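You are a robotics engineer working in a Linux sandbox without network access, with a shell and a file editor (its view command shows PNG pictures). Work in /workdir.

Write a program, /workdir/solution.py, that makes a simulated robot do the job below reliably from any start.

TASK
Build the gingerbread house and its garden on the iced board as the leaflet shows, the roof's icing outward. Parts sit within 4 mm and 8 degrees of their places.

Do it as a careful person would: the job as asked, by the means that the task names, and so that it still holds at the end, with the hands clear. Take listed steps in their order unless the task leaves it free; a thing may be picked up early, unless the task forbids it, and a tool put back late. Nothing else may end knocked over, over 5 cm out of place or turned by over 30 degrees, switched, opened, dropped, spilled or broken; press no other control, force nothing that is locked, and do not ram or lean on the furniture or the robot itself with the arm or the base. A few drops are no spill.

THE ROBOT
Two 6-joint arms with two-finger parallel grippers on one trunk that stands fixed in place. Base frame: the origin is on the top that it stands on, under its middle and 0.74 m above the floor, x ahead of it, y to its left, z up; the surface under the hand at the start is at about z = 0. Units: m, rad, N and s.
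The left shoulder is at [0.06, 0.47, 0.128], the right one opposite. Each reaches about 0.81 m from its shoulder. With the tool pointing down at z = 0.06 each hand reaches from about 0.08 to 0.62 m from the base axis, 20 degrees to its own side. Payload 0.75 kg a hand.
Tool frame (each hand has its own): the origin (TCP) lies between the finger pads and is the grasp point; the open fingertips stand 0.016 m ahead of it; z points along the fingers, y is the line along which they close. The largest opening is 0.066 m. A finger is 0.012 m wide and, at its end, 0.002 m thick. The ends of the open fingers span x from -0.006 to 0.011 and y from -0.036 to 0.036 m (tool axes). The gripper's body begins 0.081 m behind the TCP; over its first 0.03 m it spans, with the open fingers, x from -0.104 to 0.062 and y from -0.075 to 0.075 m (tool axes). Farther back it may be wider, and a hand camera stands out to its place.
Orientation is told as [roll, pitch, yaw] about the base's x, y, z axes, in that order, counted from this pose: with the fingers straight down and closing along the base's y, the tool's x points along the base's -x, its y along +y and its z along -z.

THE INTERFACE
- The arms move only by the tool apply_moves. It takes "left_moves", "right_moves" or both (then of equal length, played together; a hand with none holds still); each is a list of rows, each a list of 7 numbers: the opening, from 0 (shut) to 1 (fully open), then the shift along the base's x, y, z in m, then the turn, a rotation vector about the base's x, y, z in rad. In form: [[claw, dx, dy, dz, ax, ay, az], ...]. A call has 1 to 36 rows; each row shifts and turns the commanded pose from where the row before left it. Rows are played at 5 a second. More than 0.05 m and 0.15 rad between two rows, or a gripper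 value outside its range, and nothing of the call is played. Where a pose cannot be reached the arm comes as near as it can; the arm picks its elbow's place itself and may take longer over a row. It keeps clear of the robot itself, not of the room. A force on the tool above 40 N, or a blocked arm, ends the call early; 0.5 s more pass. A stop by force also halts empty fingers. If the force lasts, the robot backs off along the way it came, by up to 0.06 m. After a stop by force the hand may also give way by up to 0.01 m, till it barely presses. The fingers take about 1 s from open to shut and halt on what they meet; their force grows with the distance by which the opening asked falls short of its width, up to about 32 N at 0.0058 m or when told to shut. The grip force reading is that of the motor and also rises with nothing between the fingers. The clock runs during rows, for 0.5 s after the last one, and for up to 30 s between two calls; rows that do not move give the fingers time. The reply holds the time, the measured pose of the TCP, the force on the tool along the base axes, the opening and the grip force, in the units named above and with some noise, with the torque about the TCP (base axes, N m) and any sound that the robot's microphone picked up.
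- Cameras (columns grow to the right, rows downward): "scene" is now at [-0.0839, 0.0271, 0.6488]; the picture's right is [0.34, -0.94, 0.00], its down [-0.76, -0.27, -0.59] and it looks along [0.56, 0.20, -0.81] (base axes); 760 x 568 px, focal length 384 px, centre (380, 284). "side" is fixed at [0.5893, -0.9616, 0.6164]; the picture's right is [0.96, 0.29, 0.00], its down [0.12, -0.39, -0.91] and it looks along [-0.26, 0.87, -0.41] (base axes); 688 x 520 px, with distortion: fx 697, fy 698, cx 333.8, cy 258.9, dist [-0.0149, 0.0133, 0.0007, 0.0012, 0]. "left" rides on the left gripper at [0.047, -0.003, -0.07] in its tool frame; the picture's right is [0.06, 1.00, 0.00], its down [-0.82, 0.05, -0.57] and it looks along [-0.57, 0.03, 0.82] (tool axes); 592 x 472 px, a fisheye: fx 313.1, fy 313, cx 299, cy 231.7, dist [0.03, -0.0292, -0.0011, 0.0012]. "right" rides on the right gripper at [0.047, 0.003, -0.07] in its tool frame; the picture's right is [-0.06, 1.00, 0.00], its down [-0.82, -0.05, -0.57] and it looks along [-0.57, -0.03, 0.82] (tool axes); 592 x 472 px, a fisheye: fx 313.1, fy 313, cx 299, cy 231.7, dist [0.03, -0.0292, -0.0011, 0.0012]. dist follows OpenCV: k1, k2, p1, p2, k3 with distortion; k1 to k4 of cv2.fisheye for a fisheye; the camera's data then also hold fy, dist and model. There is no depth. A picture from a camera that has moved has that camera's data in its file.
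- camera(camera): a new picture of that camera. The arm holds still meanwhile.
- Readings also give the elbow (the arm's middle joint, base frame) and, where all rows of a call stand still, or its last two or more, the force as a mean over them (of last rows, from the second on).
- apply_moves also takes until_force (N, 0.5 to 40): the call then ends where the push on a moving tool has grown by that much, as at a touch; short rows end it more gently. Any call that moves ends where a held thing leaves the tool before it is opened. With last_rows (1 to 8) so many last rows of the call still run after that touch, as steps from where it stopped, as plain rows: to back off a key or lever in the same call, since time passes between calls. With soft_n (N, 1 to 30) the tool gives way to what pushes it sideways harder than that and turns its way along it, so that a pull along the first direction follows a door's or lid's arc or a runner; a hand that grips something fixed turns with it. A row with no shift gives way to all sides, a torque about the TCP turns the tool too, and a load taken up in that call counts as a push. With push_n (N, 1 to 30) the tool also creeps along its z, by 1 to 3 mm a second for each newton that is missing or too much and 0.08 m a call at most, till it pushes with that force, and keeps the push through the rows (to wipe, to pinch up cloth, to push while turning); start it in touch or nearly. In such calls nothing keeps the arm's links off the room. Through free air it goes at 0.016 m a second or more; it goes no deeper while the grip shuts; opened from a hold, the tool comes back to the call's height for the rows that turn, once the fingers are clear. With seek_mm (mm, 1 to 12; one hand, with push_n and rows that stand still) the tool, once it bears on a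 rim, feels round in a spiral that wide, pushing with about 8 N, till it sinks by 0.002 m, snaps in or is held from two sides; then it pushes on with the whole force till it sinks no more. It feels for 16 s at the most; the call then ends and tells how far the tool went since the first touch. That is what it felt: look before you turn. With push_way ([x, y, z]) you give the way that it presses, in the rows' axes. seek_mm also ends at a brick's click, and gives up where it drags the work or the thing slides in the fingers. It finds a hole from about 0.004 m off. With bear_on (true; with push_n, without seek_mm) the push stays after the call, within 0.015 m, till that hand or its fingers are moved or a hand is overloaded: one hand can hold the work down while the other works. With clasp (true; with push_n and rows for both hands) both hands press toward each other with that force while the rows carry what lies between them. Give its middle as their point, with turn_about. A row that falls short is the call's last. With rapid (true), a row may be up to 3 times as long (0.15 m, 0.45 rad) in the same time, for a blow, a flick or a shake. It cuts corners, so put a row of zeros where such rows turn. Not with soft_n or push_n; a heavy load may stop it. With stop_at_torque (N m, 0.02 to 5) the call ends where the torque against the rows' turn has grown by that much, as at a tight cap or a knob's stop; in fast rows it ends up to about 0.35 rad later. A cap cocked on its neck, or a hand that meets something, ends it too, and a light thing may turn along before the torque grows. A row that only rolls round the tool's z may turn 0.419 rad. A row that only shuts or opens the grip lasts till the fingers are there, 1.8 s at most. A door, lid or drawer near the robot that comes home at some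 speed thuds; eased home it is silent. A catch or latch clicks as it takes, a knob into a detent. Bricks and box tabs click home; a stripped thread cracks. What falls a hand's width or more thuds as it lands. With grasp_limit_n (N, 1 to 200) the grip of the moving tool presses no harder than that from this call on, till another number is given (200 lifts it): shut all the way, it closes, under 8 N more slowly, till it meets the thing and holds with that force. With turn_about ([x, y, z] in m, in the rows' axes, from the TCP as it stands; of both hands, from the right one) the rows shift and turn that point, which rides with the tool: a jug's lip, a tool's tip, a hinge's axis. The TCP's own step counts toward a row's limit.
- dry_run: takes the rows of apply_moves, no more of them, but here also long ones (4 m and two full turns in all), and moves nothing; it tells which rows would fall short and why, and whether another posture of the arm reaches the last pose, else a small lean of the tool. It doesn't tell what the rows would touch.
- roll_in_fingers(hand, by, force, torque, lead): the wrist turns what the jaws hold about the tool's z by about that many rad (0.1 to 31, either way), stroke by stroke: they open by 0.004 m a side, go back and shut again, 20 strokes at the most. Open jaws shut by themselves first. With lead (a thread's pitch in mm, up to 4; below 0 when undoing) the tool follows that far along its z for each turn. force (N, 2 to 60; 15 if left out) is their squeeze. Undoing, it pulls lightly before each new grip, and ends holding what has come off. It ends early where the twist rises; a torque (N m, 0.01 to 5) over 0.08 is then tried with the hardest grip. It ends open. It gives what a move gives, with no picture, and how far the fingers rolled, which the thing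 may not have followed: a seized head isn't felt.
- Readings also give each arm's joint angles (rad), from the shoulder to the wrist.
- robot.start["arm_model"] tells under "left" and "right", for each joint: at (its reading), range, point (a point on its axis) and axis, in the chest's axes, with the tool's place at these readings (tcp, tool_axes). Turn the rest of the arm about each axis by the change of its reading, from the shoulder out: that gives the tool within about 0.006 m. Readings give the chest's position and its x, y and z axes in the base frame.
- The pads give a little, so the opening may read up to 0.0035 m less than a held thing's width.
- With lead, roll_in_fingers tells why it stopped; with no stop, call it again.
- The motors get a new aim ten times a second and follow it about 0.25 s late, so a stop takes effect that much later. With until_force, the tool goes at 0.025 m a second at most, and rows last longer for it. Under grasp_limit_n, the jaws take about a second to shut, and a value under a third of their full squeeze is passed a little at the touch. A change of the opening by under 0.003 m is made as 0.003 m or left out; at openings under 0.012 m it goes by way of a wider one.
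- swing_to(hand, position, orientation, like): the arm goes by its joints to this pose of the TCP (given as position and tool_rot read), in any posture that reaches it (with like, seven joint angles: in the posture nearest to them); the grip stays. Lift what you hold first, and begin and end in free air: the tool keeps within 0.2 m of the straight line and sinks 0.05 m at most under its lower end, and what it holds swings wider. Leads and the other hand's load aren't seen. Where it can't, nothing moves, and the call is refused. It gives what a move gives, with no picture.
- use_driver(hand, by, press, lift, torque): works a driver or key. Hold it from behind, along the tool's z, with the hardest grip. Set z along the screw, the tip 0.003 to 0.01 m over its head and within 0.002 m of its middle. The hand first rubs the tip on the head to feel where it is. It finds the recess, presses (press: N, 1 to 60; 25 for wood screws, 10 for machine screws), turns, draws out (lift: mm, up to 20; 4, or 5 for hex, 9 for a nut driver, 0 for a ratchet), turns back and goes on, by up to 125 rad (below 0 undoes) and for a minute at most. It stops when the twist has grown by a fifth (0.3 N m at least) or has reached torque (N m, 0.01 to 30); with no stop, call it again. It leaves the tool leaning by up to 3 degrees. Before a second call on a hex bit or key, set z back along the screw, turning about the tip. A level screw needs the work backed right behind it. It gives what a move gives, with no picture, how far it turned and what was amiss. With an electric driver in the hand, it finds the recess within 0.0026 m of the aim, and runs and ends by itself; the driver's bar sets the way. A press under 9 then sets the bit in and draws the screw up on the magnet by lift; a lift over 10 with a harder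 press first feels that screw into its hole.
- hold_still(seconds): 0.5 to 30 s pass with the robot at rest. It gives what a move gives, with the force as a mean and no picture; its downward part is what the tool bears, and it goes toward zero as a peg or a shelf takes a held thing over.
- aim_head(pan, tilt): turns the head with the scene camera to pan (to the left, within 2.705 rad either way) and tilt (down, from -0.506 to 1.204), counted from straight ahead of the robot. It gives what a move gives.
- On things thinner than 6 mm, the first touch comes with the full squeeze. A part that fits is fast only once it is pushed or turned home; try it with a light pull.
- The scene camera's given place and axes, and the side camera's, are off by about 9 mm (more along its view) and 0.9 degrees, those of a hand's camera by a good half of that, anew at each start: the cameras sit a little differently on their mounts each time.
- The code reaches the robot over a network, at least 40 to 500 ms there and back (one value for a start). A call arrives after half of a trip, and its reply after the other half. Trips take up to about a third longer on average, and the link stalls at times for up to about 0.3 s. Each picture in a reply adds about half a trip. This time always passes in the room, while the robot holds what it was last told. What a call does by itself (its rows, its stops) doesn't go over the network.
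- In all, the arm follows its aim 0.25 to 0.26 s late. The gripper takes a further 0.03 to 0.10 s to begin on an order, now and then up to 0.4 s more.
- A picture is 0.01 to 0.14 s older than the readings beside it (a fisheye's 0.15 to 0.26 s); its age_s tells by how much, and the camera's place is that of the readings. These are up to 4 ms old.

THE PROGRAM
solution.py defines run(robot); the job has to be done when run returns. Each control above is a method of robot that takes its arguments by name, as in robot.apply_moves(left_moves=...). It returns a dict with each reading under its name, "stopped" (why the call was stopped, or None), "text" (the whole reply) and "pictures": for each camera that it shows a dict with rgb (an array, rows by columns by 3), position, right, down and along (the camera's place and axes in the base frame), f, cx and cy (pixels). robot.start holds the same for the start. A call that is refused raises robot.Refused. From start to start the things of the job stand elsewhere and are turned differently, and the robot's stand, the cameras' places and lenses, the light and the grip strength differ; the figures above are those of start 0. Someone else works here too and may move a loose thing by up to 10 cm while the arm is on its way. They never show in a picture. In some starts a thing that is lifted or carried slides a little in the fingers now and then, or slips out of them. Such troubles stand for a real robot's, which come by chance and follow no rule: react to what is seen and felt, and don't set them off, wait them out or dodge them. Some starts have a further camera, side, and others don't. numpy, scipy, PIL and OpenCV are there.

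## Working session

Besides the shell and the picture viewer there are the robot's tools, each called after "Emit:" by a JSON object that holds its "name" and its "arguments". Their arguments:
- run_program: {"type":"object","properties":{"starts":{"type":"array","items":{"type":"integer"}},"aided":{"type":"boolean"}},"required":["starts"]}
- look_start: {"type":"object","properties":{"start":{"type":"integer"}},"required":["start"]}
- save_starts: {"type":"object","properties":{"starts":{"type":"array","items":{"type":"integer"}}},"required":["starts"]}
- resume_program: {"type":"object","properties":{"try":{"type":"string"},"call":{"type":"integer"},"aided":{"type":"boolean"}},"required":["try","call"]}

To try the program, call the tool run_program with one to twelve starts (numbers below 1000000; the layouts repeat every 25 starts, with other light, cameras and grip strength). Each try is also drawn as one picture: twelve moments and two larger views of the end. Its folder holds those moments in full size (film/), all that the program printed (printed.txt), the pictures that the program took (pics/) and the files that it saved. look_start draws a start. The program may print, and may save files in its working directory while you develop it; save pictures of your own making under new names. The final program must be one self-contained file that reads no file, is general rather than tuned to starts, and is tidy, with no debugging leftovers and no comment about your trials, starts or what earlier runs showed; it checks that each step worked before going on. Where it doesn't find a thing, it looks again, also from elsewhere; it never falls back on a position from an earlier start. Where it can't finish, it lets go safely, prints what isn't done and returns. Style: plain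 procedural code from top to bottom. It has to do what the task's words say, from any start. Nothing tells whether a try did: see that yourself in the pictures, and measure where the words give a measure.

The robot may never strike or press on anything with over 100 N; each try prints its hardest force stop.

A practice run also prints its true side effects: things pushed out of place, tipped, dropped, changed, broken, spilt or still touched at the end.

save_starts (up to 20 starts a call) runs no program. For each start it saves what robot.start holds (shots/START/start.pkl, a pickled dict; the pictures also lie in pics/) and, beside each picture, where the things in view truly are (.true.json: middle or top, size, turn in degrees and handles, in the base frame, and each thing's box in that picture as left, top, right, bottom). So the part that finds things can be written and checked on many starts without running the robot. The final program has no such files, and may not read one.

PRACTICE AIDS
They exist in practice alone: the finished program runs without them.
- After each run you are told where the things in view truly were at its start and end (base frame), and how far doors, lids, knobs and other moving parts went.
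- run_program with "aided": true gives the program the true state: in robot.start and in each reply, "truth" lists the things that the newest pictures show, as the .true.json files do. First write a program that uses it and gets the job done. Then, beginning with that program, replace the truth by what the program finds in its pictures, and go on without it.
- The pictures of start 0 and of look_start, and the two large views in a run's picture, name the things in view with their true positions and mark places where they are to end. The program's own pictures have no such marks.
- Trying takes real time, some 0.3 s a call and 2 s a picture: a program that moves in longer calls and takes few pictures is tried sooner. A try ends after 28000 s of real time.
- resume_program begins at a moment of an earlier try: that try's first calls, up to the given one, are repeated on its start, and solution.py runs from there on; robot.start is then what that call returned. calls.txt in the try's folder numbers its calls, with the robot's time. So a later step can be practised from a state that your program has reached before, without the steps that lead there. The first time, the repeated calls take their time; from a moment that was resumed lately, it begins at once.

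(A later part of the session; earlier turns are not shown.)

```bash
cd /workdir && cat src/d_world.py src/c_vision.py
```

```text
# ---------------------------------------------------------------- what is known about the room
# Things form a tree: each has a pose (local) on another thing or on the table.  One Kalman filter holds the
# errors of all these poses together with the errors of the arms' joint readings.

world = Record()
FLEX = spread(0.8, 0.25, (0, 0, -0.1))              # how far a hand strays from where its joints put it
NUDGE = spread((2, 2, 0.01), (0.01, 0.01, 1))       # how far a touch shifts a thing that stands on the table
ANYWHERE = spread((50, 50, 0.3), (0.05, 0.05, 20))
IN_SLOT = spread((0.7, 0.4, 0.2), (1, 0.1, 0.3))    # how a part may stand in a slot
LYING = spread((1.5, 2, 2), (3, 3, 0.01), (0, 0, 0.04))


def add_thing(name, shape=None, on=None, local=None, covariance=ANYWHERE, **more):
    first = len(world.covariance)
    world.covariance = block_diag(world.covariance, covariance)
    world.things.append(Record(name=name, shape=shape, on=on, local=local, leeway=covariance,
                               rows=slice(first, first + 6), **more))
    return world.things[-1]


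def where(thing):
    return thing.local if thing.on is None else where(thing.on) @ thing.local


def middle_of(thing):
    return apply(where(thing), thing.shape.surface.mean(0))


def is_found(thing):
    return thing.local is not None and (thing.on is None or is_found(thing.on))


def solids(but=()):
    return [thing for thing in world.things if thing.shape and is_found(thing) and thing not in but]


def load_of(arm):
    return next((thing for thing in solids() if thing.on is arm), None)


def put(thing, on, local, covariance, leeway=None):
    """Begin anew with what is known about a thing; its leeway is how it may move there unnoticed."""
    thing.on, thing.local, thing.leeway = on, local, covariance if leeway is None else leeway
    world.covariance[thing.rows] = world.covariance[:, thing.rows] = 0
    loosen(thing, covariance)


def loosen(thing, covariance):
    world.covariance[thing.rows, thing.rows] += covariance


def influence(thing):
    """How each error shifts and turns the thing, in the base frame."""
    matrix = np.zeros((6, len(world.covariance))) if thing.on is None else influence(thing.on)
    matrix[:, thing.rows] = getattr(thing, "axes", adjoint(where(thing)))
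    return matrix


def relative(thing, other):
    """How each error shifts and turns the thing as seen from the other, in the thing's frame."""
    return adjoint(inv(where(thing))) @ (influence(thing) - influence(other))


def doubt(thing, other):
    rows = relative(thing, other)
    return rows @ world.covariance @ rows.T


def shakiness(view, pose):
    """How far a pose that is worked out from a view may be off, for what isn't known of the camera's place."""
    rows = adjoint(inv(pose)) @ influence(view.arm.camera)
    return rows @ world.covariance @ rows.T


def pose_arm(arm):
    """Work out an arm's joint angles and pose from its reading."""
    arm.q = arm.reading + arm.offsets
    arm.on.local = forward(arm.name, arm.q)
    nudged = [forward(arm.name, arm.q + 1e-6 * joint) @ inv(arm.on.local) for joint in np.eye(6)]
    arm.on.axes = np.array([(*pose[:3, 3], pose[2, 1], pose[0, 2], pose[1, 0]) for pose in nudged]).T / 1e-6


def note_joints(arm, reading):
    """Take in a new reading; the farther the hand has gone, the less is known of its flex."""
    distance, angle = apart(forward(arm.name, arm.reading), forward(arm.name, reading))
    way = (distance + 0.15 * angle) / 0.2
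    kept = np.exp(-way / 2 - way ** 2)
    world.covariance[arm.rows] *= kept
    world.covariance[:, arm.rows] *= kept
    loosen(arm, (1 - kept ** 2) * FLEX)
    arm.local, arm.reading = from_vector(kept * to_vector(arm.local)), reading
    pose_arm(arm)


def tool_reading(reply, hand):
    pose = shift(*reply[hand + "_position"])
    pose[:3, :3] = Rotation.from_euler("xyz", reply[hand + "_tool_rot"]).as_matrix()
    return pose @ DOWN


def joint_reading(reply, hand):
    rough = np.array(reply[hand + "_joint angles"])[[0, 1, 3, 4, 5, 6]] * JOINT_SIGN[hand]
    fine = inverse(hand, tool_reading(reply, hand), rough)
    return rough if fine is None else fine


def correct(errors):
    for thing in world.things:
        if thing.local is not None:
            thing.local = thing.local @ from_vector(errors[thing.rows])
    for arm in world.arms:
        arm.offsets = arm.offsets + errors[arm.on.rows]
        pose_arm(arm)


def blur_of(view, thing):
    """The error that is left in a fit however many outlines it has; most of it is in the distance."""
    middle = thing.shape.surface.mean(0) if thing.shape else np.zeros(3)
    single = thing in world.parts
    depth = np.r_[apply(inv(where(thing)), view.pose[:3, 3]) - middle, 0, 0, 0] * (0.012 if single else 0.003)
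    return spread(0.1, 0.3 if single else 0.1, middle) * (9 if stock(thing) else 1) + np.outer(depth, depth)


def surprise(view, thing, result):
    """How far a fit lies from what was expected, in squared standard deviations."""
    pull = result.information @ to_vector(inv(where(thing)) @ result.pose) + result.pull
    expected = doubt(thing, view.arm.camera) + blur_of(view, thing)
    return pull @ np.linalg.solve(result.information @ expected @ result.information + result.information
                                  + 1e-3 * inv(expected), pull)


def absorb(view, thing, result):
    """Correct all that is known by a fit."""
    camera, total = view.arm.camera, np.zeros(len(world.covariance))
    seen = inv(view.pose) @ result.pose
    for _ in range(3):
        rows = relative(thing, camera)
        expected = rows @ world.covariance @ rows.T + blur_of(view, thing)
        gain = world.covariance @ rows.T @ inv(np.eye(6) + result.information @ expected)
        miss = to_vector(inv(where(thing)) @ where(camera) @ seen) + rows @ total
        step = gain @ (result.information @ miss + result.pull) - total
        correct(step)
        total += step
    world.covariance -= gain @ result.information @ rows @ world.covariance
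    world.covariance = (world.covariance + world.covariance.T) / 2
    view.pose = where(camera)


# ---------------------------------------------------------------- seeing things

def stock(thing):
    """The parts that stand in the rack or the tray."""
    return [part for part in world.parts if part.on is thing and not part.lost and thing is not world.board]


def figure(thing):
    """The edges by which a thing is known, and those of its own bodies that may hide them."""
    edges = np.vstack([thing.shape.edges] + [moved_edges(part.local, part.shape.edges) for part in stock(thing)])
    own = [(part.shape, part.local, 0, True) for part in stock(thing) if not part.shape.round]
    if thing in world.parts and not thing.shape.round:
        return edges, [(thing.shape, np.eye(4), 0, True)]
    return edges, own + [(thing.shape, np.eye(4), 0, False)] * bool(own)


def in_the_way(thing):
    """The bodies that may hide a thing's edges, or lie behind them in the same colour."""
    return [(other.shape, where(other), 3 * (other in world.parts),
             other.shape.cue == thing.shape.cue and other in world.parts)
            for other in solids([thing] + stock(thing)) if other.shape.outline is not None]


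def mask_hands(view, tool, gap):
    """Hide what the camera's own fingers and the other arm take up in a view."""
    other = view.arm.other
    view.hidden = np.zeros_like(view.hidden)
    view.hidden[425:] = 1
    for side in (1, -1):
        cover(view, apply(tool, finger(FINGER, gap, side)))
        cover(view, apply(where(other), finger(FINGER, other.gap, side)))
    for sides in HAND_BOXES:
        cover(view, apply(where(other), box(*sides)))
    elbow, wrist, _ = links(other.name, other.q)
    cover(view, apply(elbow, box((-35, 35), (-40, 40), (0, 320))))
    cover(view, apply(wrist, box((-35, 35), (-35, 35), (-20, 50))))


def photograph(arm):
    view = make_view(world.robot.camera(camera=arm.name)["pictures"][arm.name])
    note_joints(arm, inverse(arm.name, view.pose @ inv(arm.mount), arm.reading))
    view.arm, view.readings, view.gap = arm, [each.reading for each in world.arms], arm.gap
    view.pose = where(arm.camera)
    mask_hands(view, where(arm), arm.gap)
    arm.view = view
    return view


def is_good(result, count=25, share=0.5):
    return result.count >= count and result.share >= share


def is_edge_on(view, thing):
    """Whether a view shows a part too nearly along its face to tell where it has moved to."""
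    if thing not in world.parts or thing.shape.round:
        return thing.on is view.arm
    return abs(unit(apply(inv(where(thing)), view.pose[:3, 3]) - thing.shape.surface.mean(0))[1]) < 0.2


def sight(view, thing):
    """Look for a thing in a view where it should be, or moved within its leeway, and learn from it.

    It counts as moved only if it fits clearly better so."""
    (edges, own), edge_on = figure(thing), is_edge_on(view, thing)
    count, clear = 20 if thing in world.parts else 45, 0.72 if stock(thing) or thing.shape is STICK else 0.82
    expected = 2 * (doubt(thing, view.arm.camera) + blur_of(view, thing))
    results = []
    for slack in (0,) if edge_on else (0.05, 1, 1, 4):
        result = fit(view, edges, where(thing), expected + slack * thing.leeway, in_the_way(thing), own)
        if is_good(result, count, 0.73 * clear):
            result.moved = surprise(view, thing, result) > 20
            if not result.moved or result.share > 0.9 * clear and not edge_on:
                results.append(result)
                if result.share > clear and not result.moved:
                    break
    if not results:
        return False
    result = max(results, key=lambda each: each.count * each.share / (1.3 if each.moved else 1))
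    if result.moved:
        loosen(thing, 4 * thing.leeway)
    absorb(view, thing, result)
    return True


def sight_fingers(view):
    """Learn from the fingers' edges how the camera sits on its hand."""
    arm, rows = view.arm, []
    eye = arm.camera.local[:3, 3]
    for side, (a, b, outward) in product((1, -1), FINGER_LINES):
        a, b = finger(np.array([a, b]) * MM, view.gap, side)
        normal = unit(np.cross(b - a, eye - a))
        normal *= np.sign(normal @ np.multiply(outward, (1, side, 1)))
        rows.append(mark_rows(spaced(a / MM, b / MM, 1.2), normal, "dark", unit(eye - a)))
    bare = Record(**{**vars(view), "hidden": np.zeros_like(view.hidden)})
    result = fit(bare, np.vstack(rows), where(arm), 2 * (doubt(arm, arm.camera) + blur_of(view, arm)))
    if is_good(result, 60, 0.5):
        absorb(view, arm, result)
    mask_hands(view, where(arm), view.gap)


def discover(view, thing, around, span, headings, count):
    """Search a view for a thing that stands on the table."""
    edges, own = figure(thing)
    results = [fit(view, edges, pose, spread(4, (0.1, 0.1, 2)) + shakiness(view, pose), in_the_way(thing), own)
               for pose in search([view], edges, around, span, headings)]
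    result = max(results, key=lambda each: each.count * each.share)
    if not is_good(result, count, 0.6):
        return False
    put(thing, None, levelled(result.pose), ANYWHERE, NUDGE)
    absorb(view, thing, result)
    return True


# ---------------------------------------------------------------- fitting shapes to pictures

RANDOM = np.random.default_rng(0)
CELL = 0.004
GAMMA = 2.2


def spread(shift_mm, turn_deg, about=(0, 0, 0)):
    """The covariance of a pose that may be shifted, and turned about a point, by so much."""
    sizes = np.r_[np.broadcast_to(shift_mm, 3) * MM, np.broadcast_to(turn_deg, 3) * DEG]
    return carried(shift(*about), np.diag(sizes ** 2))


def adjoint(pose):
    rotation = pose[:3, :3]
    return np.block([[rotation, np.cross(pose[:3, 3], rotation.T).T], [np.zeros((3, 3)), rotation]])


def carried(pose, covariance):
    """A covariance, told in the frame in which its own frame has this pose."""
    return adjoint(pose) @ covariance @ adjoint(pose).T


def cover(view, points, margin=4):
    """Mark what a convex body takes up in the picture as hidden."""
    points = np.vstack([(1 - t) * points[:, None] + t * points[None] for t in (0, 0.25, 0.5)]).reshape(-1, 3)
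    points = apply(inv(view.pose), points)
    if (points[:, 2] > 0.005).any():
        hull = cv2.convexHull(np.int32(project(view, points[points[:, 2] > 0.005])))
        cv2.fillConvexPoly(view.hidden, hull, 1)
        cv2.polylines(view.hidden, [hull], True, 1, 2 * margin)


def hits(shape, pose, eye, points, beyond):
    """Which rays from the eye pass through the body before they reach their points, or at all if beyond."""
    eye, points = apply(inv(pose), eye), apply(inv(pose), points)
    ray = points - eye + 1e-12
    enter, leave = np.sort([(y - eye[1]) / ray[:, 1] for y in (-shape.half, shape.half)], 0)
    enter, leave = np.maximum(enter, 0), np.minimum(leave, np.inf if beyond else 1)
    corner, side = shape.outline - eye[::2], np.roll(shape.outline, -1, 0) - shape.outline
    area = np.outer(ray[:, 0], side[:, 1]) - np.outer(ray[:, 2], side[:, 0]) + 1e-18
    depth = (corner[:, 0] * side[:, 1] - corner[:, 1] * side[:, 0]) / area
    along = (np.outer(ray[:, 2], corner[:, 0]) - np.outer(ray[:, 0], corner[:, 1])) / area
    crossing = (along >= 0) & (along < 1)
    before, within = (crossing & (depth < enter[:, None])).sum(1), (crossing & (depth < leave[:, None])).sum(1)
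    return (enter < leave) & ((before % 2 == 1) | (within > before))


def contour(view, edges, pose, bodies):
    """The edges that show as outlines, with their pixels and with how these follow a small move of the pose.

    Each body that may hide them is (shape, pose, margin in pixels, whether it also blinds edges before it)."""
    eye = view.pose[:3, 3]
    to_eye = unit(apply(inv(pose), eye) - edges[:, :3])
    a, b = (edges[:, 3:6] * to_eye).sum(1), (edges[:, 6:9] * to_eye).sum(1)
    index = np.flatnonzero(a * b < 0)
    outward = unit(edges[index, 3:6] * abs(b[index, None]) + edges[index, 6:9] * abs(a[index, None]))
    points, step = apply(pose, edges[index, :3]), outward @ pose[:3, :3].T
    spots = pixels(view, points)
    way = (pixels(view, points + 1e-5 * step) - spots) / 1e-5
    gain = norm(way, axis=1, keepdims=True) + 1e-9
    shown = in_frame(view, spots) & ((points - eye) @ view.pose[:3, 2] > 0.02) & (sample(view.hidden, spots, 0) == 0)
    for shape, place, margin, beyond in bodies:
        for offset in {0.3, margin, -margin} - {0}:
            probes = points + step / gain * offset
            shown[shown] = ~hits(shape, place, eye, probes[shown] + 0.004 * (eye - probes[shown]), beyond)
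    slope = gain * np.c_[outward, np.cross(edges[index, :3], outward)]
    return Record(index=index[shown], spots=spots[shown], way=(way / gain)[shown], slope=slope[shown],
                  cues=edges[index[shown], 9:])


def responses(view, outline, span):
    """Along each outline's normal, in half pixels: how well each place fits the cue, and its sharpness."""
    steps = np.arange(-2 * span - 8, 2 * span + 9) / 2
    colours = sample(view.rgb, outline.spots[:, None] + steps[:, None] * outline.way[:, None])
    level = np.log(gaussian_filter1d(colours, 1.2, axis=1) + 12) @ outline.cues.reshape(-1, 2, 3).transpose(0, 2, 1)
    fitting = np.clip(level[:, 4:-12] - level[:, 12:-4], 0, 1).max(2)
    light = colours ** GAMMA / (colours.mean((1, 2), keepdims=True) + 1) ** (GAMMA - 1) / GAMMA
    sharpness = norm(gaussian_filter1d(light, 1.5, axis=1, order=1), axis=2)
    left, middle, right = sharpness[:, 7:-9], sharpness[:, 8:-8], sharpness[:, 9:-7]
    peak = (middle > left) & (middle >= right)
    offsets = steps[8:-8] + 0.25 * (left - right) / np.minimum(left - 2 * middle + right, -1e-6)
    return peak * fitting * np.clip(middle / 2.5, 0, 1), offsets


def doubts(slope, covariance):
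    """By how many pixels each outline is uncertain."""
    return np.sqrt(((slope @ covariance) * slope).sum(1))


def best_guess(strength, slope, expected, covariance, span):
    """The move that brings most outlines onto edges, found by drawing ever closer guesses.

    Outlines that alone tell about some direction count for more."""
    belief, best, scatter = inv(covariance), expected, covariance
    worth = doubts(slope, inv(belief + slope.T @ slope)) ** 2 + 3 / len(slope)
    blurs = np.array([1.6, 2.5, 4, 7, 12, 20])
    tables = np.stack([np.minimum(gaussian_filter1d(strength, blur, axis=1, mode="constant") * blur * 2.5, 1)
                       for blur in blurs])
    rows = np.arange(len(slope))
    for _ in range(7):
        table = tables[np.minimum(np.searchsorted(blurs, 0.7 * doubts(slope, scatter)), 5), rows]
        guesses = best + RANDOM.standard_normal((600, 6)) @ np.linalg.cholesky(scatter).T
        columns = np.clip(np.rint(2 * (guesses @ slope.T + span)), 0, 4 * span).astype(int)
        score = 8 * table[rows, columns] @ worth - 0.5 * doubts(guesses - expected, belief) ** 2
        elite = guesses[np.argsort(-score)[:30]]
        best, scatter = elite[:8].mean(0), np.cov(elite.T) * 1.4 + 1e-6 * covariance
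    return best


def fit(view, edges, prior, covariance, others=(), own=()):
    """Fit a pose to the picture, from a prior pose and its covariance.

    Gives the pose, the picture's information about it, how the picture pulls it from the prior, and the
    count and share of the outlines that were found."""
    pose, swell = prior, 0.0
    for stage, shrink in enumerate((1, 0.4, 0.15, 0, 0, 0)):
        bodies = list(others) + [(shape, pose @ place, margin, beyond) for shape, place, margin, beyond in own]
        outline = contour(view, edges, pose, bodies)
        if len(outline.spots) < 6:
            return Record(count=0, share=0.0)
        span = int(np.clip(3 * shrink * doubts(outline.slope, covariance).max(), 3, 60))
        strength, offsets = responses(view, outline, span)
        back = to_vector(inv(pose) @ prior)
        if shrink:
            some = slice(None, None, 1 + len(strength) // 200)
            pose = pose @ from_vector(best_guess(strength[some], outline.slope[some], back * (stage == 0),
                                                 covariance * shrink ** 2, span))
            continue
        rows, width = np.arange(len(strength)), 2.5 / (stage - 2)
        columns = np.argmax(strength * np.exp(-0.5 * (offsets / (width + 1)) ** 2), 1)
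        strength, offsets = strength[rows, columns], offsets[rows, columns]
        strength *= strength > 0.3
        slope, move = np.c_[outline.slope, np.ones(len(rows))], np.r_[np.zeros(6), swell]
        belief = block_diag(inv(covariance), 1 / 0.25 ** 2)
        for _ in range(4):
            misfit = offsets - slope @ move
            weights = strength / (1 + (misfit / (0.45 * width)) ** 2) ** 2 / (0.3 ** 2 * (1 + len(rows) / 60))
            normal = slope.T * weights @ slope
            move = np.linalg.solve(normal + belief, slope.T * weights @ offsets + belief @ np.r_[back, 0])
        pose, swell = pose @ from_vector(move[:6]), move[6]
    found = (strength > 0) & (abs(misfit) < 0.8)
    information = normal[:6, :6] - np.outer(normal[6, :6], normal[6, :6]) / (normal[6, 6] + belief[6, 6])
    return Record(pose=pose, information=information, pull=inv(covariance) @ to_vector(inv(prior) @ pose),
                  count=found.sum(), share=found.mean())


def standing_scores(view, edges, around, span, headings):
    """How well a picture shows a thing that stands flat, for each heading and each cell within a span of a point."""
    inner, border = int(span / CELL), int(abs(edges[:, :2]).max() * 1.42 / CELL) + 2
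    ticks = np.arange(-inner - border, inner + border + 1) * CELL
    grid = np.stack(np.meshgrid(around[0] + ticks, around[1] + ticks, [0.0], indexing="ij"), -1)[:, :, 0]
    logs = np.log(cv2.GaussianBlur(view.rgb, (0, 0), 1.2) + 12)

    @cache
    def from_above(level):
        spots = np.float32(pixels(view, grid + UP * level * 0.005))
        shown = np.uint8(in_frame(view, spots) & (sample(view.hidden, spots, 0) == 0))
        return cv2.remap(logs, spots[..., 0], spots[..., 1], cv2.INTER_LINEAR), cv2.erode(shown, np.ones((3, 3)))

    @cache
    def evidence(level, cue, twelfth):
        picture, shown = from_above(level)
        along_x, along_y = np.gradient(picture @ np.float32(cue))
        fall = -2.5 * (along_x * np.cos(twelfth * np.pi / 6) + along_y * np.sin(twelfth * np.pi / 6))
        across = 2.5 * np.hypot(along_x, along_y)
        near = cv2.dilate(np.float32(np.clip(fall, 0, 1) * (fall > 0.85 * across) * shown), np.ones((3, 3)))
        return cv2.GaussianBlur(near, (0, 0), 0.8) - np.float32(0.25) * shown

    size = 2 * inner + 1
    scores = np.zeros((len(headings), size, size), np.float32)
    for score, angle in zip(scores, headings):
        turned = moved_edges(turn("z", angle), edges)
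        to_eye = unit(view.pose[:3, 3] - turned[:, :3] - (*around[:2], 0))
        a, b = (turned[:, 3:6] * to_eye).sum(1), (turned[:, 6:9] * to_eye).sum(1)
        outward = turned[:, 3:6] * abs(b[:, None]) + turned[:, 6:9] * abs(a[:, None])
        keys = np.rint(np.c_[turned[:, :2] / CELL + border, turned[:, 2] / 0.005,
                             np.arctan2(outward[:, 1], outward[:, 0]) * 6 / np.pi]).astype(int)
        index = np.flatnonzero(a * b < 0)
        for k in index[np.linspace(0, len(index) - 1, 220).astype(int)]:
            i, j, level, twelfth = keys[k]
            score += evidence(level, tuple(edges[k, 9:12]), twelfth % 12)[i:i + size, j:j + size]
    return scores


def search(views, edges, around, span, headings):
    """The likeliest places for a thing that stands flat within a span of a point, best first."""
    scores, best = sum(standing_scores(view, edges, around, span, headings) for view in views), []
    for k in np.argsort(-scores.max((1, 2))):
        cell = np.subtract(np.unravel_index(scores[k].argmax(), scores[k].shape), int(span / CELL))
        pose = shift(*(around[:2] + cell * CELL)) @ turn("z", headings[k])
        if all(max(np.divide(apart(pose, other), (0.015, 8 * DEG))) > 1 for other in best):
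            best.append(pose)
    return best[:4]


def coloured(view, colour):
    """Where a picture shows a lollipop's colour."""
    red, green, blue = np.log(cv2.GaussianBlur(view.rgb, (0, 0), 0.8) + 12).transpose(2, 0, 1)
    if colour == "red":
        return (red - green > 0.55) & (green - blue < 0.45 * (red - green) - 0.05) & (view.hidden == 0)
    return (green - blue > 0.7) & (red - green < 0.4 * (green - blue)) & (red > green - 0.05) & (view.hidden == 0)


def lying_lollipops(view, colour):
    """Poses of lollipops that would explain round spots of their colour: flat, or with either end on something."""
    mask, angles, poses = coloured(view, colour), np.arange(90) * 4 * DEG, []
    count, labels, stats, centres = cv2.connectedComponentsWithStats(np.uint8(mask))
    for k, (level, rise) in product(range(1, count), ((0.011, 0.09), (0.028, 0.09), (0.03, 0.55), (0.011, -0.35))):
        ray, (_, _, width, height, area) = rays(view, centres[k]), stats[k]
        if area < 25 or ray[2] > -0.3 or not 0.65 < width / height < 1.55 or area < 0.55 * width * height:
            continue
        distance = (level - view.pose[2, 3]) / ray[2]
        if not 0.0087 < np.sqrt(area / np.pi) * distance / view.focal[0] < 0.014:
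            continue
        ball, ways = view.pose[:3, 3] + ray * distance, unit(np.c_[np.cos(angles), np.sin(angles), rise + 0 * angles])
        collars = sample(cv2.GaussianBlur(np.float32(mask & (labels != k)), (0, 0), width / 6),
                         pixels(view, ball - 0.0455 * ways))
        peaks = (collars > np.maximum(np.roll(collars, 1), 0.15)) & (collars >= np.roll(collars, -1))
        poses += [from_axes(UP, way, ball - 0.057 * way) for way in ways[peaks]]
    return poses
```

```bash
cd /workdir && ls runs/029_start5478 | head -30; grep -n "FALLEN\|PRINT\|=== CK" runs/029_start5478/log.txt | head -70
```

```text
calls.txt
ck
film
film.png
log.txt
moves.pkl
pics
printed.txt
solution.py
st
truths.pkl
167:[47] === CK 47 surveyed t 215
168:[47] === CK 47 take side wall left grip [  0.3   0.   68.7   0.  180.    0. ] cost 0.3 t 256
180:[57] === CK 57 set_down side wall left q [-0.7  0.2  1.7  0.   1.2 -0.7] t 286
212:[81] === CK 81 take side wall left grip [  0.3   0.   68.7 180.    0.    0. ] cost 0.3 t 338
225:[92] === CK 92 set_down side wall left q [-0.8  0.4  1.5  0.   1.3 -0.9] t 365
259:[118] === CK 118 take door gable left grip [  1.1   0.  110.3   0.  180.    0. ] cost 0.3 t 427
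272:[129] === CK 129 set_down door gable left q [-0.8  0.2  1.7 -0.   1.3 -2.4] t 447
305:[154] === CK 154 take window gable left grip [  0.9   0.  110.2 180.    0.    0. ] cost 0.2 t 505
317:[165] === CK 165 set_down window gable left q [-0.7  0.4  1.4  0.   1.4 -2.3] t 528
352:[191] === CK 191 take roof panel left grip [  0.8   0.   72.  180.    0.    0. ] cost 0.3 t 573
365:[202] === CK 202 set_down roof panel left q [-0.8  0.3  1.4  0.2  1.7 -0.8] t 588
396:[227] === CK 227 take roof panel left grip [  0.8   0.   72.    0.  180.    0. ] cost 0.2 t 643
408:[237] === CK 237 set_down roof panel left q [-0.7  0.2  1.6 -0.3  1.2 -0.7] t 658
438:[259] === CK 259 take candy stick left grip [-3.   0.  58.2  0.  60.   0. ] cost 2.4 t 713
452:[271] === CK 271 set_down candy stick left q [-1.   0.1  1.8  0.5  1.  -1.2] t 737
480:[291] === CK 291 take lower tree half left grip [  -0.     0.    27.9   -0.  -150.    -0. ] cost 0.9 t 778
493:[302] === CK 302 set_down lower tree half left q [-0.3  0.1  2.2 -0.7  0.8 -1.4] t 798
525:[328] === CK 328 take lower tree half right grip [ -1.    0.   31.8 178.5   0.   23.5] cost 0.8 t 861
539:[341] === CK 341 set_down lower tree half right q [1.  0.8 0.9 0.2 1.2 2.5] t 886
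571:[365] === CK 365 take pointed tree half left grip [  0.    0.   64.  173.9   0.   46.6] cost 1.1 t 943
584:[376] === CK 376 set_down pointed tree half left q [-0.5  0.4  1.6 -0.2  1.6 -0.4] t 966
617:[401] === CK 401 take pointed tree half right grip [  0.   0.  64.   0. 140.   0.] cost 0.9 t 1026
630:[409] PRINT pointed tree half: it isn't where it was
631:[409] === CK 409 find_again pointed tree half on tray t 1050
648:[422] FALLEN 418 pointed tree half True [ 377.6 -187.4   51.4   13.1  -12.6  -86.8] None
649:[422] === CK 422 take pointed tree half right grip [  0.    0.   64.  169.1   0.   61.6] cost 0.9 t 1094
658:[432] === CK 432 set_down pointed tree half right q [ 1.3  0.8  1.  -0.7  1.2 -1.7] t 1112
691:[456] === CK 456 take gingerbread man left grip [  2.    0.   45.4   0.  150.    0. ] cost 0.6 t 1162
705:[465] PRINT gingerbread man: it isn't where it was
706:[465] === CK 465 find_again gingerbread man on tray t 1182
724:[480] FALLEN 475 gingerbread man True [ 284.4 -106.2   46.4   13.2  -13.2  -86.4] None
725:[480] === CK 480 take gingerbread man left grip [  1.5   0.   56.1   0.  165.    0. ] cost 0.6 t 1220
735:[491] === CK 491 set_down gingerbread man left q [-0.8 -0.1  2.3 -0.3  0.8  0.9] t 1238
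792:[535] === CK 535 take fence right grip [ -5.6   0.   31.7 173.9   0.   46.6] cost 0.8 t 1339
805:[546] === CK 546 set_down fence right q [1.2 0.6 1.3 0.3 0.7 2.5] t 1357
837:[571] === CK 571 take yellow lollipop right grip [ -3.    0.   32.8   0.  120.    0. ] cost 2.1 t 1408
848:[584] === CK 584 set_down yellow lollipop right q [ 0.9  0.8  1.3  1.1  1.3 -2. ] t 1430
877:[605] === CK 605 take red lollipop left grip [ -3.    0.   25.8   0.  120.    0. ] cost 1.6 t 1482
887:[617] === CK 617 set_down red lollipop left q [-1.5  0.2  2.5  1.2  1.2 -2.7] t 1502
975:[658] PRINT The house and its garden are built.
976:[658] PRINT calls 658 real 1598 cpu 197 sim 1473.2
```

```bash
cd /workdir && cat src/g_plan.py; cat ed.py; cat st.py
```

```text
# ---------------------------------------------------------------- choosing grips
# A grip is the pose of the tool in a part's frame, with the gap to come with and a cost.  A hold is a grip by an
# arm on the part at some pose.  Where no hold serves both to take a part and to set it, it is handed over.

PINCH = shift(PINCH_X, 0, 0.007)
FLIPS = (np.eye(4), turn("z", np.pi))
BACK = 0.035                                        # how far open fingers draw back to be clear of a part

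# Where a plate has two rims to grip: x and z in mm, their direction in degrees, their distance, and the play around.
RIMS = {LOWER_TREE: (0, 8, 0, 32, 12), POINTED_TREE: (0, 2, 0, 32, 12), MAN: (0, 4, 0, 36, 12),
        FENCE: (0, 21.5, 90, 43, 12), DOOR_GABLE: (37.25, 15, 0, 45.5, 12), WINDOW_GABLE: (53.35, 15, 0, 13.3, 4),
        WALL: (54.35, 65, 0, 15.3, 4)}


def make_grips(shape, pinch, width, cost):
    """The two grips at a pinch, each with the pose from which the fingers set out clear of the part."""
    grips = []
    for flip in FLIPS:
        pose = pinch @ flip @ inv(PINCH)
        points = apply(inv(pose), shape.surface)
        back = max(0.015 + 0.012 - points[abs(points[:, 0] - PINCH_X) < 0.02, 2].min(), 0.03)
        grips.append(Record(pose=pose, back=shift(z=-back), gap=width + 0.012, width=width, cost=cost))
    return grips


@cache
def grips_of(shape):
    grips = []
    if shape is STICK:
        for angle, station in product(range(-45, 46, 15), (0.06, 0.035, 0.085)):
            grips += make_grips(shape, shift(z=station) @ turn("y", (90 + angle) * DEG) @ shift(z=-0.0035), 0.012,
                                abs(angle) / 60 + 20 * abs(station - 0.06))[:1]
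    elif shape.round:
        stem = [(0.031, angle) for angle in range(60, 121, 15)] + [(0.024, 90), (0.024, 120), (0.037, 60), (0.037, 90)]
        for (station, angle), short in product(stem, (0.0035, 0.0055)):
            grips += make_grips(shape, shift(z=station) @ turn("y", angle * DEG) @ shift(z=-short), 0.004,
                                400 * (short - 0.0035) + 30 * abs(station - 0.031))
        for angle, short in product(range(60, 181, 15), (0, 0.003)):
            grips += make_grips(shape, shift(z=0.057) @ turn("y", angle * DEG) @ shift(z=-short), 0.022,
                                0.3 + 200 * short)
    else:
        outline, middle = np.float32(shape.outline), shape.surface.mean(0) * (1, 0, 1)
        pad = box((-6.5, 0, 6.5), [0], (-11, -5, 0, 4, 9))
        for angle, lane in product(range(-120, 121, 15), np.linspace(-0.3, 0.3, 7) * np.ptp(outline, axis=0).max()):
            for depth in np.arange(-0.09, 0.02, 0.002):
                pinch = shift(*middle) @ turn("y", (180 + angle) * DEG) @ shift(lane, 0, depth)
                if sum(cv2.pointPolygonTest(outline, spot[::2], False) < 0 for spot in apply(pinch, pad)) < 3:
                    if apply(inv(pinch), shape.surface)[:, 2].min() > -0.04:
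                        grips += make_grips(shape, pinch, 0.006, abs(angle) / 120 + 25 * abs(pinch[0, 3]))
                    break
        for angle in range(-70, 71, 10) if shape is POINTED_TREE else ():
            grips += make_grips(shape, shift(z=0.064) @ turn("y", (180 + angle) * DEG), 0.006, abs(angle) / 120)
    return grips


def rim_grips(shape):
    """The grips across the rims of a plate that lies on its face."""
    x, z, across, width, play = np.multiply(RIMS[shape], (MM, MM, DEG, MM, MM))
    pinch = shift(x, 0, z) @ turn("y", across) @ from_axes(UP, (0, -1, 0), (0, 0.0065, 0))
    return [Record(**{**vars(grip), "gap": width + play}) for grip in make_grips(shape, pinch, width, 0.0)]


@cache
def likenesses(shape):
    """The turns that leave a part looking the same."""
    if not shape.round:
        return FLIPS[:1] if shape is ROOF else FLIPS
    rolls = [turn("z", k * 15 * DEG) for k in range(24)]
    return rolls + [shift(z=0.12) @ turn("x", np.pi) @ roll for roll in rolls if shape is STICK]


def strain(q):
    """A cost for a posture that is near its limits or has the forearm twisted."""
    return np.clip(0.4 - to_limits(q), 0, None).sum() * 2 + 0.3 * abs(q[3])


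def is_caught(tool, gap, tree):
    """Whether some of the scenery would be in or between the fingers' ends."""
    near = apply(inv(tool), tree.data[tree.query_ball_point(tool[:3, 3], 0.02 + gap / 2)])
    return (abs(near - (PINCH_X, 0, 0)) < (0.0055, gap / 2 + 0.002, 0.0145)).all(1).any()


def try_hold(arm, grip, pose, rise, tree, spare):
    """The hold on a part at a pose, if the hand can come there open and can lift the part from there."""
    tool = pose @ grip.pose
    path = [reach(arm, tool, None, spare)] if tool[2, 2] < 0.2 else [None]
    for other in (tool @ grip.back, shift(z=rise / 2) @ tool, shift(z=rise) @ tool):
        if path[-1] is None:
            return None
        path.append(reach(arm, other, path[0], spare))
    clear = -1 if path[-1] is None or is_caught(tool, grip.gap, tree) else room(arm, path, grip.gap, tree).min()
    if clear < 0.02 * spare or any(norm(q - refused) < 0.2 for q, refused in product(path, arm.refused)):
        return None
    return Record(arm=arm, grip=grip, pose=pose, q=path[0],
                  cost=grip.cost + strain(path[0]) + 0.004 / clear + 0.5 * (1 + tool[2, 2]))


def best_holds(part, poses, rise, spare, choices=None, more=()):
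    """For each arm and grip, the best hold on the part at one of these poses; the best come first."""
    tree, holds = scenery([part], more), []
    for arm, grip in choices or product(world.arms, grips_of(part.shape)):
        options = [try_hold(arm, grip, pose @ like, rise, tree, spare)
                   for pose, like in product(poses, likenesses(part.shape))]
        holds += sorted(filter(None, options), key=lambda hold: hold.cost)[:1]
    return sorted(holds, key=lambda hold: hold.cost)


def finished_house():
    """The surfaces of the parts as they will stand on the board."""
    return [apply(where(world.board) @ part.goal, part.shape.surface) for part in world.parts[:-2]]


def release_poses(part):
    """Where a part may be let go: a roof panel stands steeper in its hooks, and the stick hangs over the ridge."""
    goal = where(world.board) @ part.goal
    if part.shape is ROOF:
        return [goal @ steeper(angle * DEG) for angle in (14, 20, 26)]
    return [shift(z=0.0055 * (part.shape is STICK)) @ goal]


def steeper(angle):
    """The move of a roof panel that is raised by an angle while its foot stays in the hooks."""
    return shift(0, 0.003, 0.006 * np.sin(angle)) @ turn("x", angle) @ shift(y=-0.003)


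def meeting(part, giver, first, second, tree):
    """The postures in which the other hand can take a part with the second grip, or None."""
    taker = giver.other
    hand = cKDTree(hand_surface(round(first.gap / MM))[0])
    options = []
    for like in likenesses(part.shape):
        theirs = inv(first.pose) @ like @ second.pose
        if theirs[2, 2] < 0.5 and theirs[2, 2] > -0.99:
            points, needs = hand_surface(round(second.gap / MM))
            if (hand.query(apply(theirs, points), distance_upper_bound=0.03)[0] - 2 * needs).min() > 0.005:
                options.append((like, theirs))
    found = []
    for k in range(60 * bool(options)):
        like, theirs = options[k % len(options)]
        inner = from_axes(UP - theirs[:3, 2], UP + theirs[:3, 2], theirs[:3, 3] / 2)
        tip = RANDOM.uniform(-0.3, 1.4)
        outer = from_axes((0, -SHOULDER[giver.name][1], 0), (np.sin(tip), 0, -np.cos(tip)),
                          RANDOM.normal((0.3, 0.02, 0.24), 0.035))
        tool = outer @ from_vector(np.r_[0, 0, 0, RANDOM.normal(0, 0.3, 3)]) @ inv(inner)
        postures = [reach(giver, tool @ move, None, 0.15) for move in (np.eye(4), first.back)]
        postures += [reach(taker, tool @ move, None, 0.15) for move in (theirs, theirs @ second.back)]
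        if all(q is not None for q in postures) and min(room(giver, postures[:2], first.gap, tree).min(),
                                                        room(taker, postures[2:], second.gap, tree).min()) > MARGIN:
            found.append(Record(q=postures[0], like=like, grip=second,
                                cost=strain(postures[0]) + strain(postures[2])))
            if len(found) == 6:
                break
    return min(found, key=lambda each: each.cost, default=None)


def relay(part, giver, grip, ends, count, tree):
    """The first of so many handovers by which a part gets from a grip to a hold at its goal, or None."""
    grips = [end.grip for end in ends if (end.arm is giver) == (count == 2)]
    if grips and count > 1:
        grips = sorted(grips_of(part.shape), key=lambda each: each.cost)
    for second in grips:
        handover = meeting(part, giver, grip, second, tree)
        if handover and (count == 1 or relay(part, giver.other, second, ends, count - 1, tree)):
            return handover
    return None


def plan(part, starts, spare):
    """Of some holds, the one to begin with, and either the hold at the goal or the handover that comes next."""
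    poses, rise, tree = release_poses(part), part.entry + 0.02, scenery([part])
    for share in (1, 0.4):
        ends = best_holds(part, poses, rise, share * spare, [(start.arm, start.grip) for start in starts])
        pairs = [(a, b) for a, b in product(starts, ends) if a.arm is b.arm and a.grip is b.grip]
        if pairs:
            return *min(pairs, key=lambda pair: pair[0].cost + pair[1].cost), None
        ends = best_holds(part, poses, rise, share * 0.12)
        pairs = [(a, b) for a, b in product(starts, ends) if a.arm is not b.arm]
        choices = [(a, [b], 1) for a, b in sorted(pairs, key=lambda pair: pair[0].cost + pair[1].cost)[:1500]]
        for start, goals, count in choices + [(a, ends, count) for count in (2, 3) for a in starts[:6]]:
            handover = relay(part, start.arm, start.grip, goals, count, tree)
            if handover:
                return start, None, handover
    raise Trouble("no way was found to bring it to its place")
def sub(f,*pairs):
    p='/workdir/'+(f if '.' in f else 'src/'+[x for x in __import__('os').listdir('/workdir/src') if x.startswith(f+'_')][0]); s=open(p).read()
    for a,b in zip(pairs[::2],pairs[1::2]):
        if isinstance(a,tuple):
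            i=s.index(a[0]); j=s.index(a[1],i+1) if a[1] else len(s); s=s[:i]+b+s[j:]
        else:
            assert s.count(a)==1,(f,s.count(a),a); s=s.replace(a,b)
    open(p,'w').write(s)
# steps per part, compact
import glob,sys,re
for d in sorted(glob.glob(f'/workdir/runs/{sys.argv[1]}*')):
    out=[];last=''
    for l in open(d+'/log.txt'):
        w=l.split()
        if '=== CK' in l and w[4]!='surveyed':
            name=w[5][:3] if w[5]!='gingerbread' else 'man'
            if name!=last or (w[4]=='take' and out[-1][0] in 'SN'): out.append('| '+name); last=name
            hand=[x[0] for x in w if x in('left','right')]
            out.append({'take':'T','set_down':'S','hand_over':'H','nudge':'N','lay_aside':'A'}[w[4]]+''.join(hand)+(w[3] if len(sys.argv)>2 else ''))
        elif 'INSERT' in l and 'False' in l: out[-1]+='x'
        elif 'PRINT' in l and ':' in l and out and 'Not done' not in l: out[-1]+='!'
        elif 'thud' in l: out[-1]+='(thud)'
        elif ' closed ' in l and len(sys.argv)>3: out[-1]+=f'({float(w[2])*1000:.1f})'
    print(d.split('start')[1],re.sub(r'( N){3,}',' N*',re.sub('x{4,}',lambda m:f'x{len(m[0])}',' '.join(out))))
```

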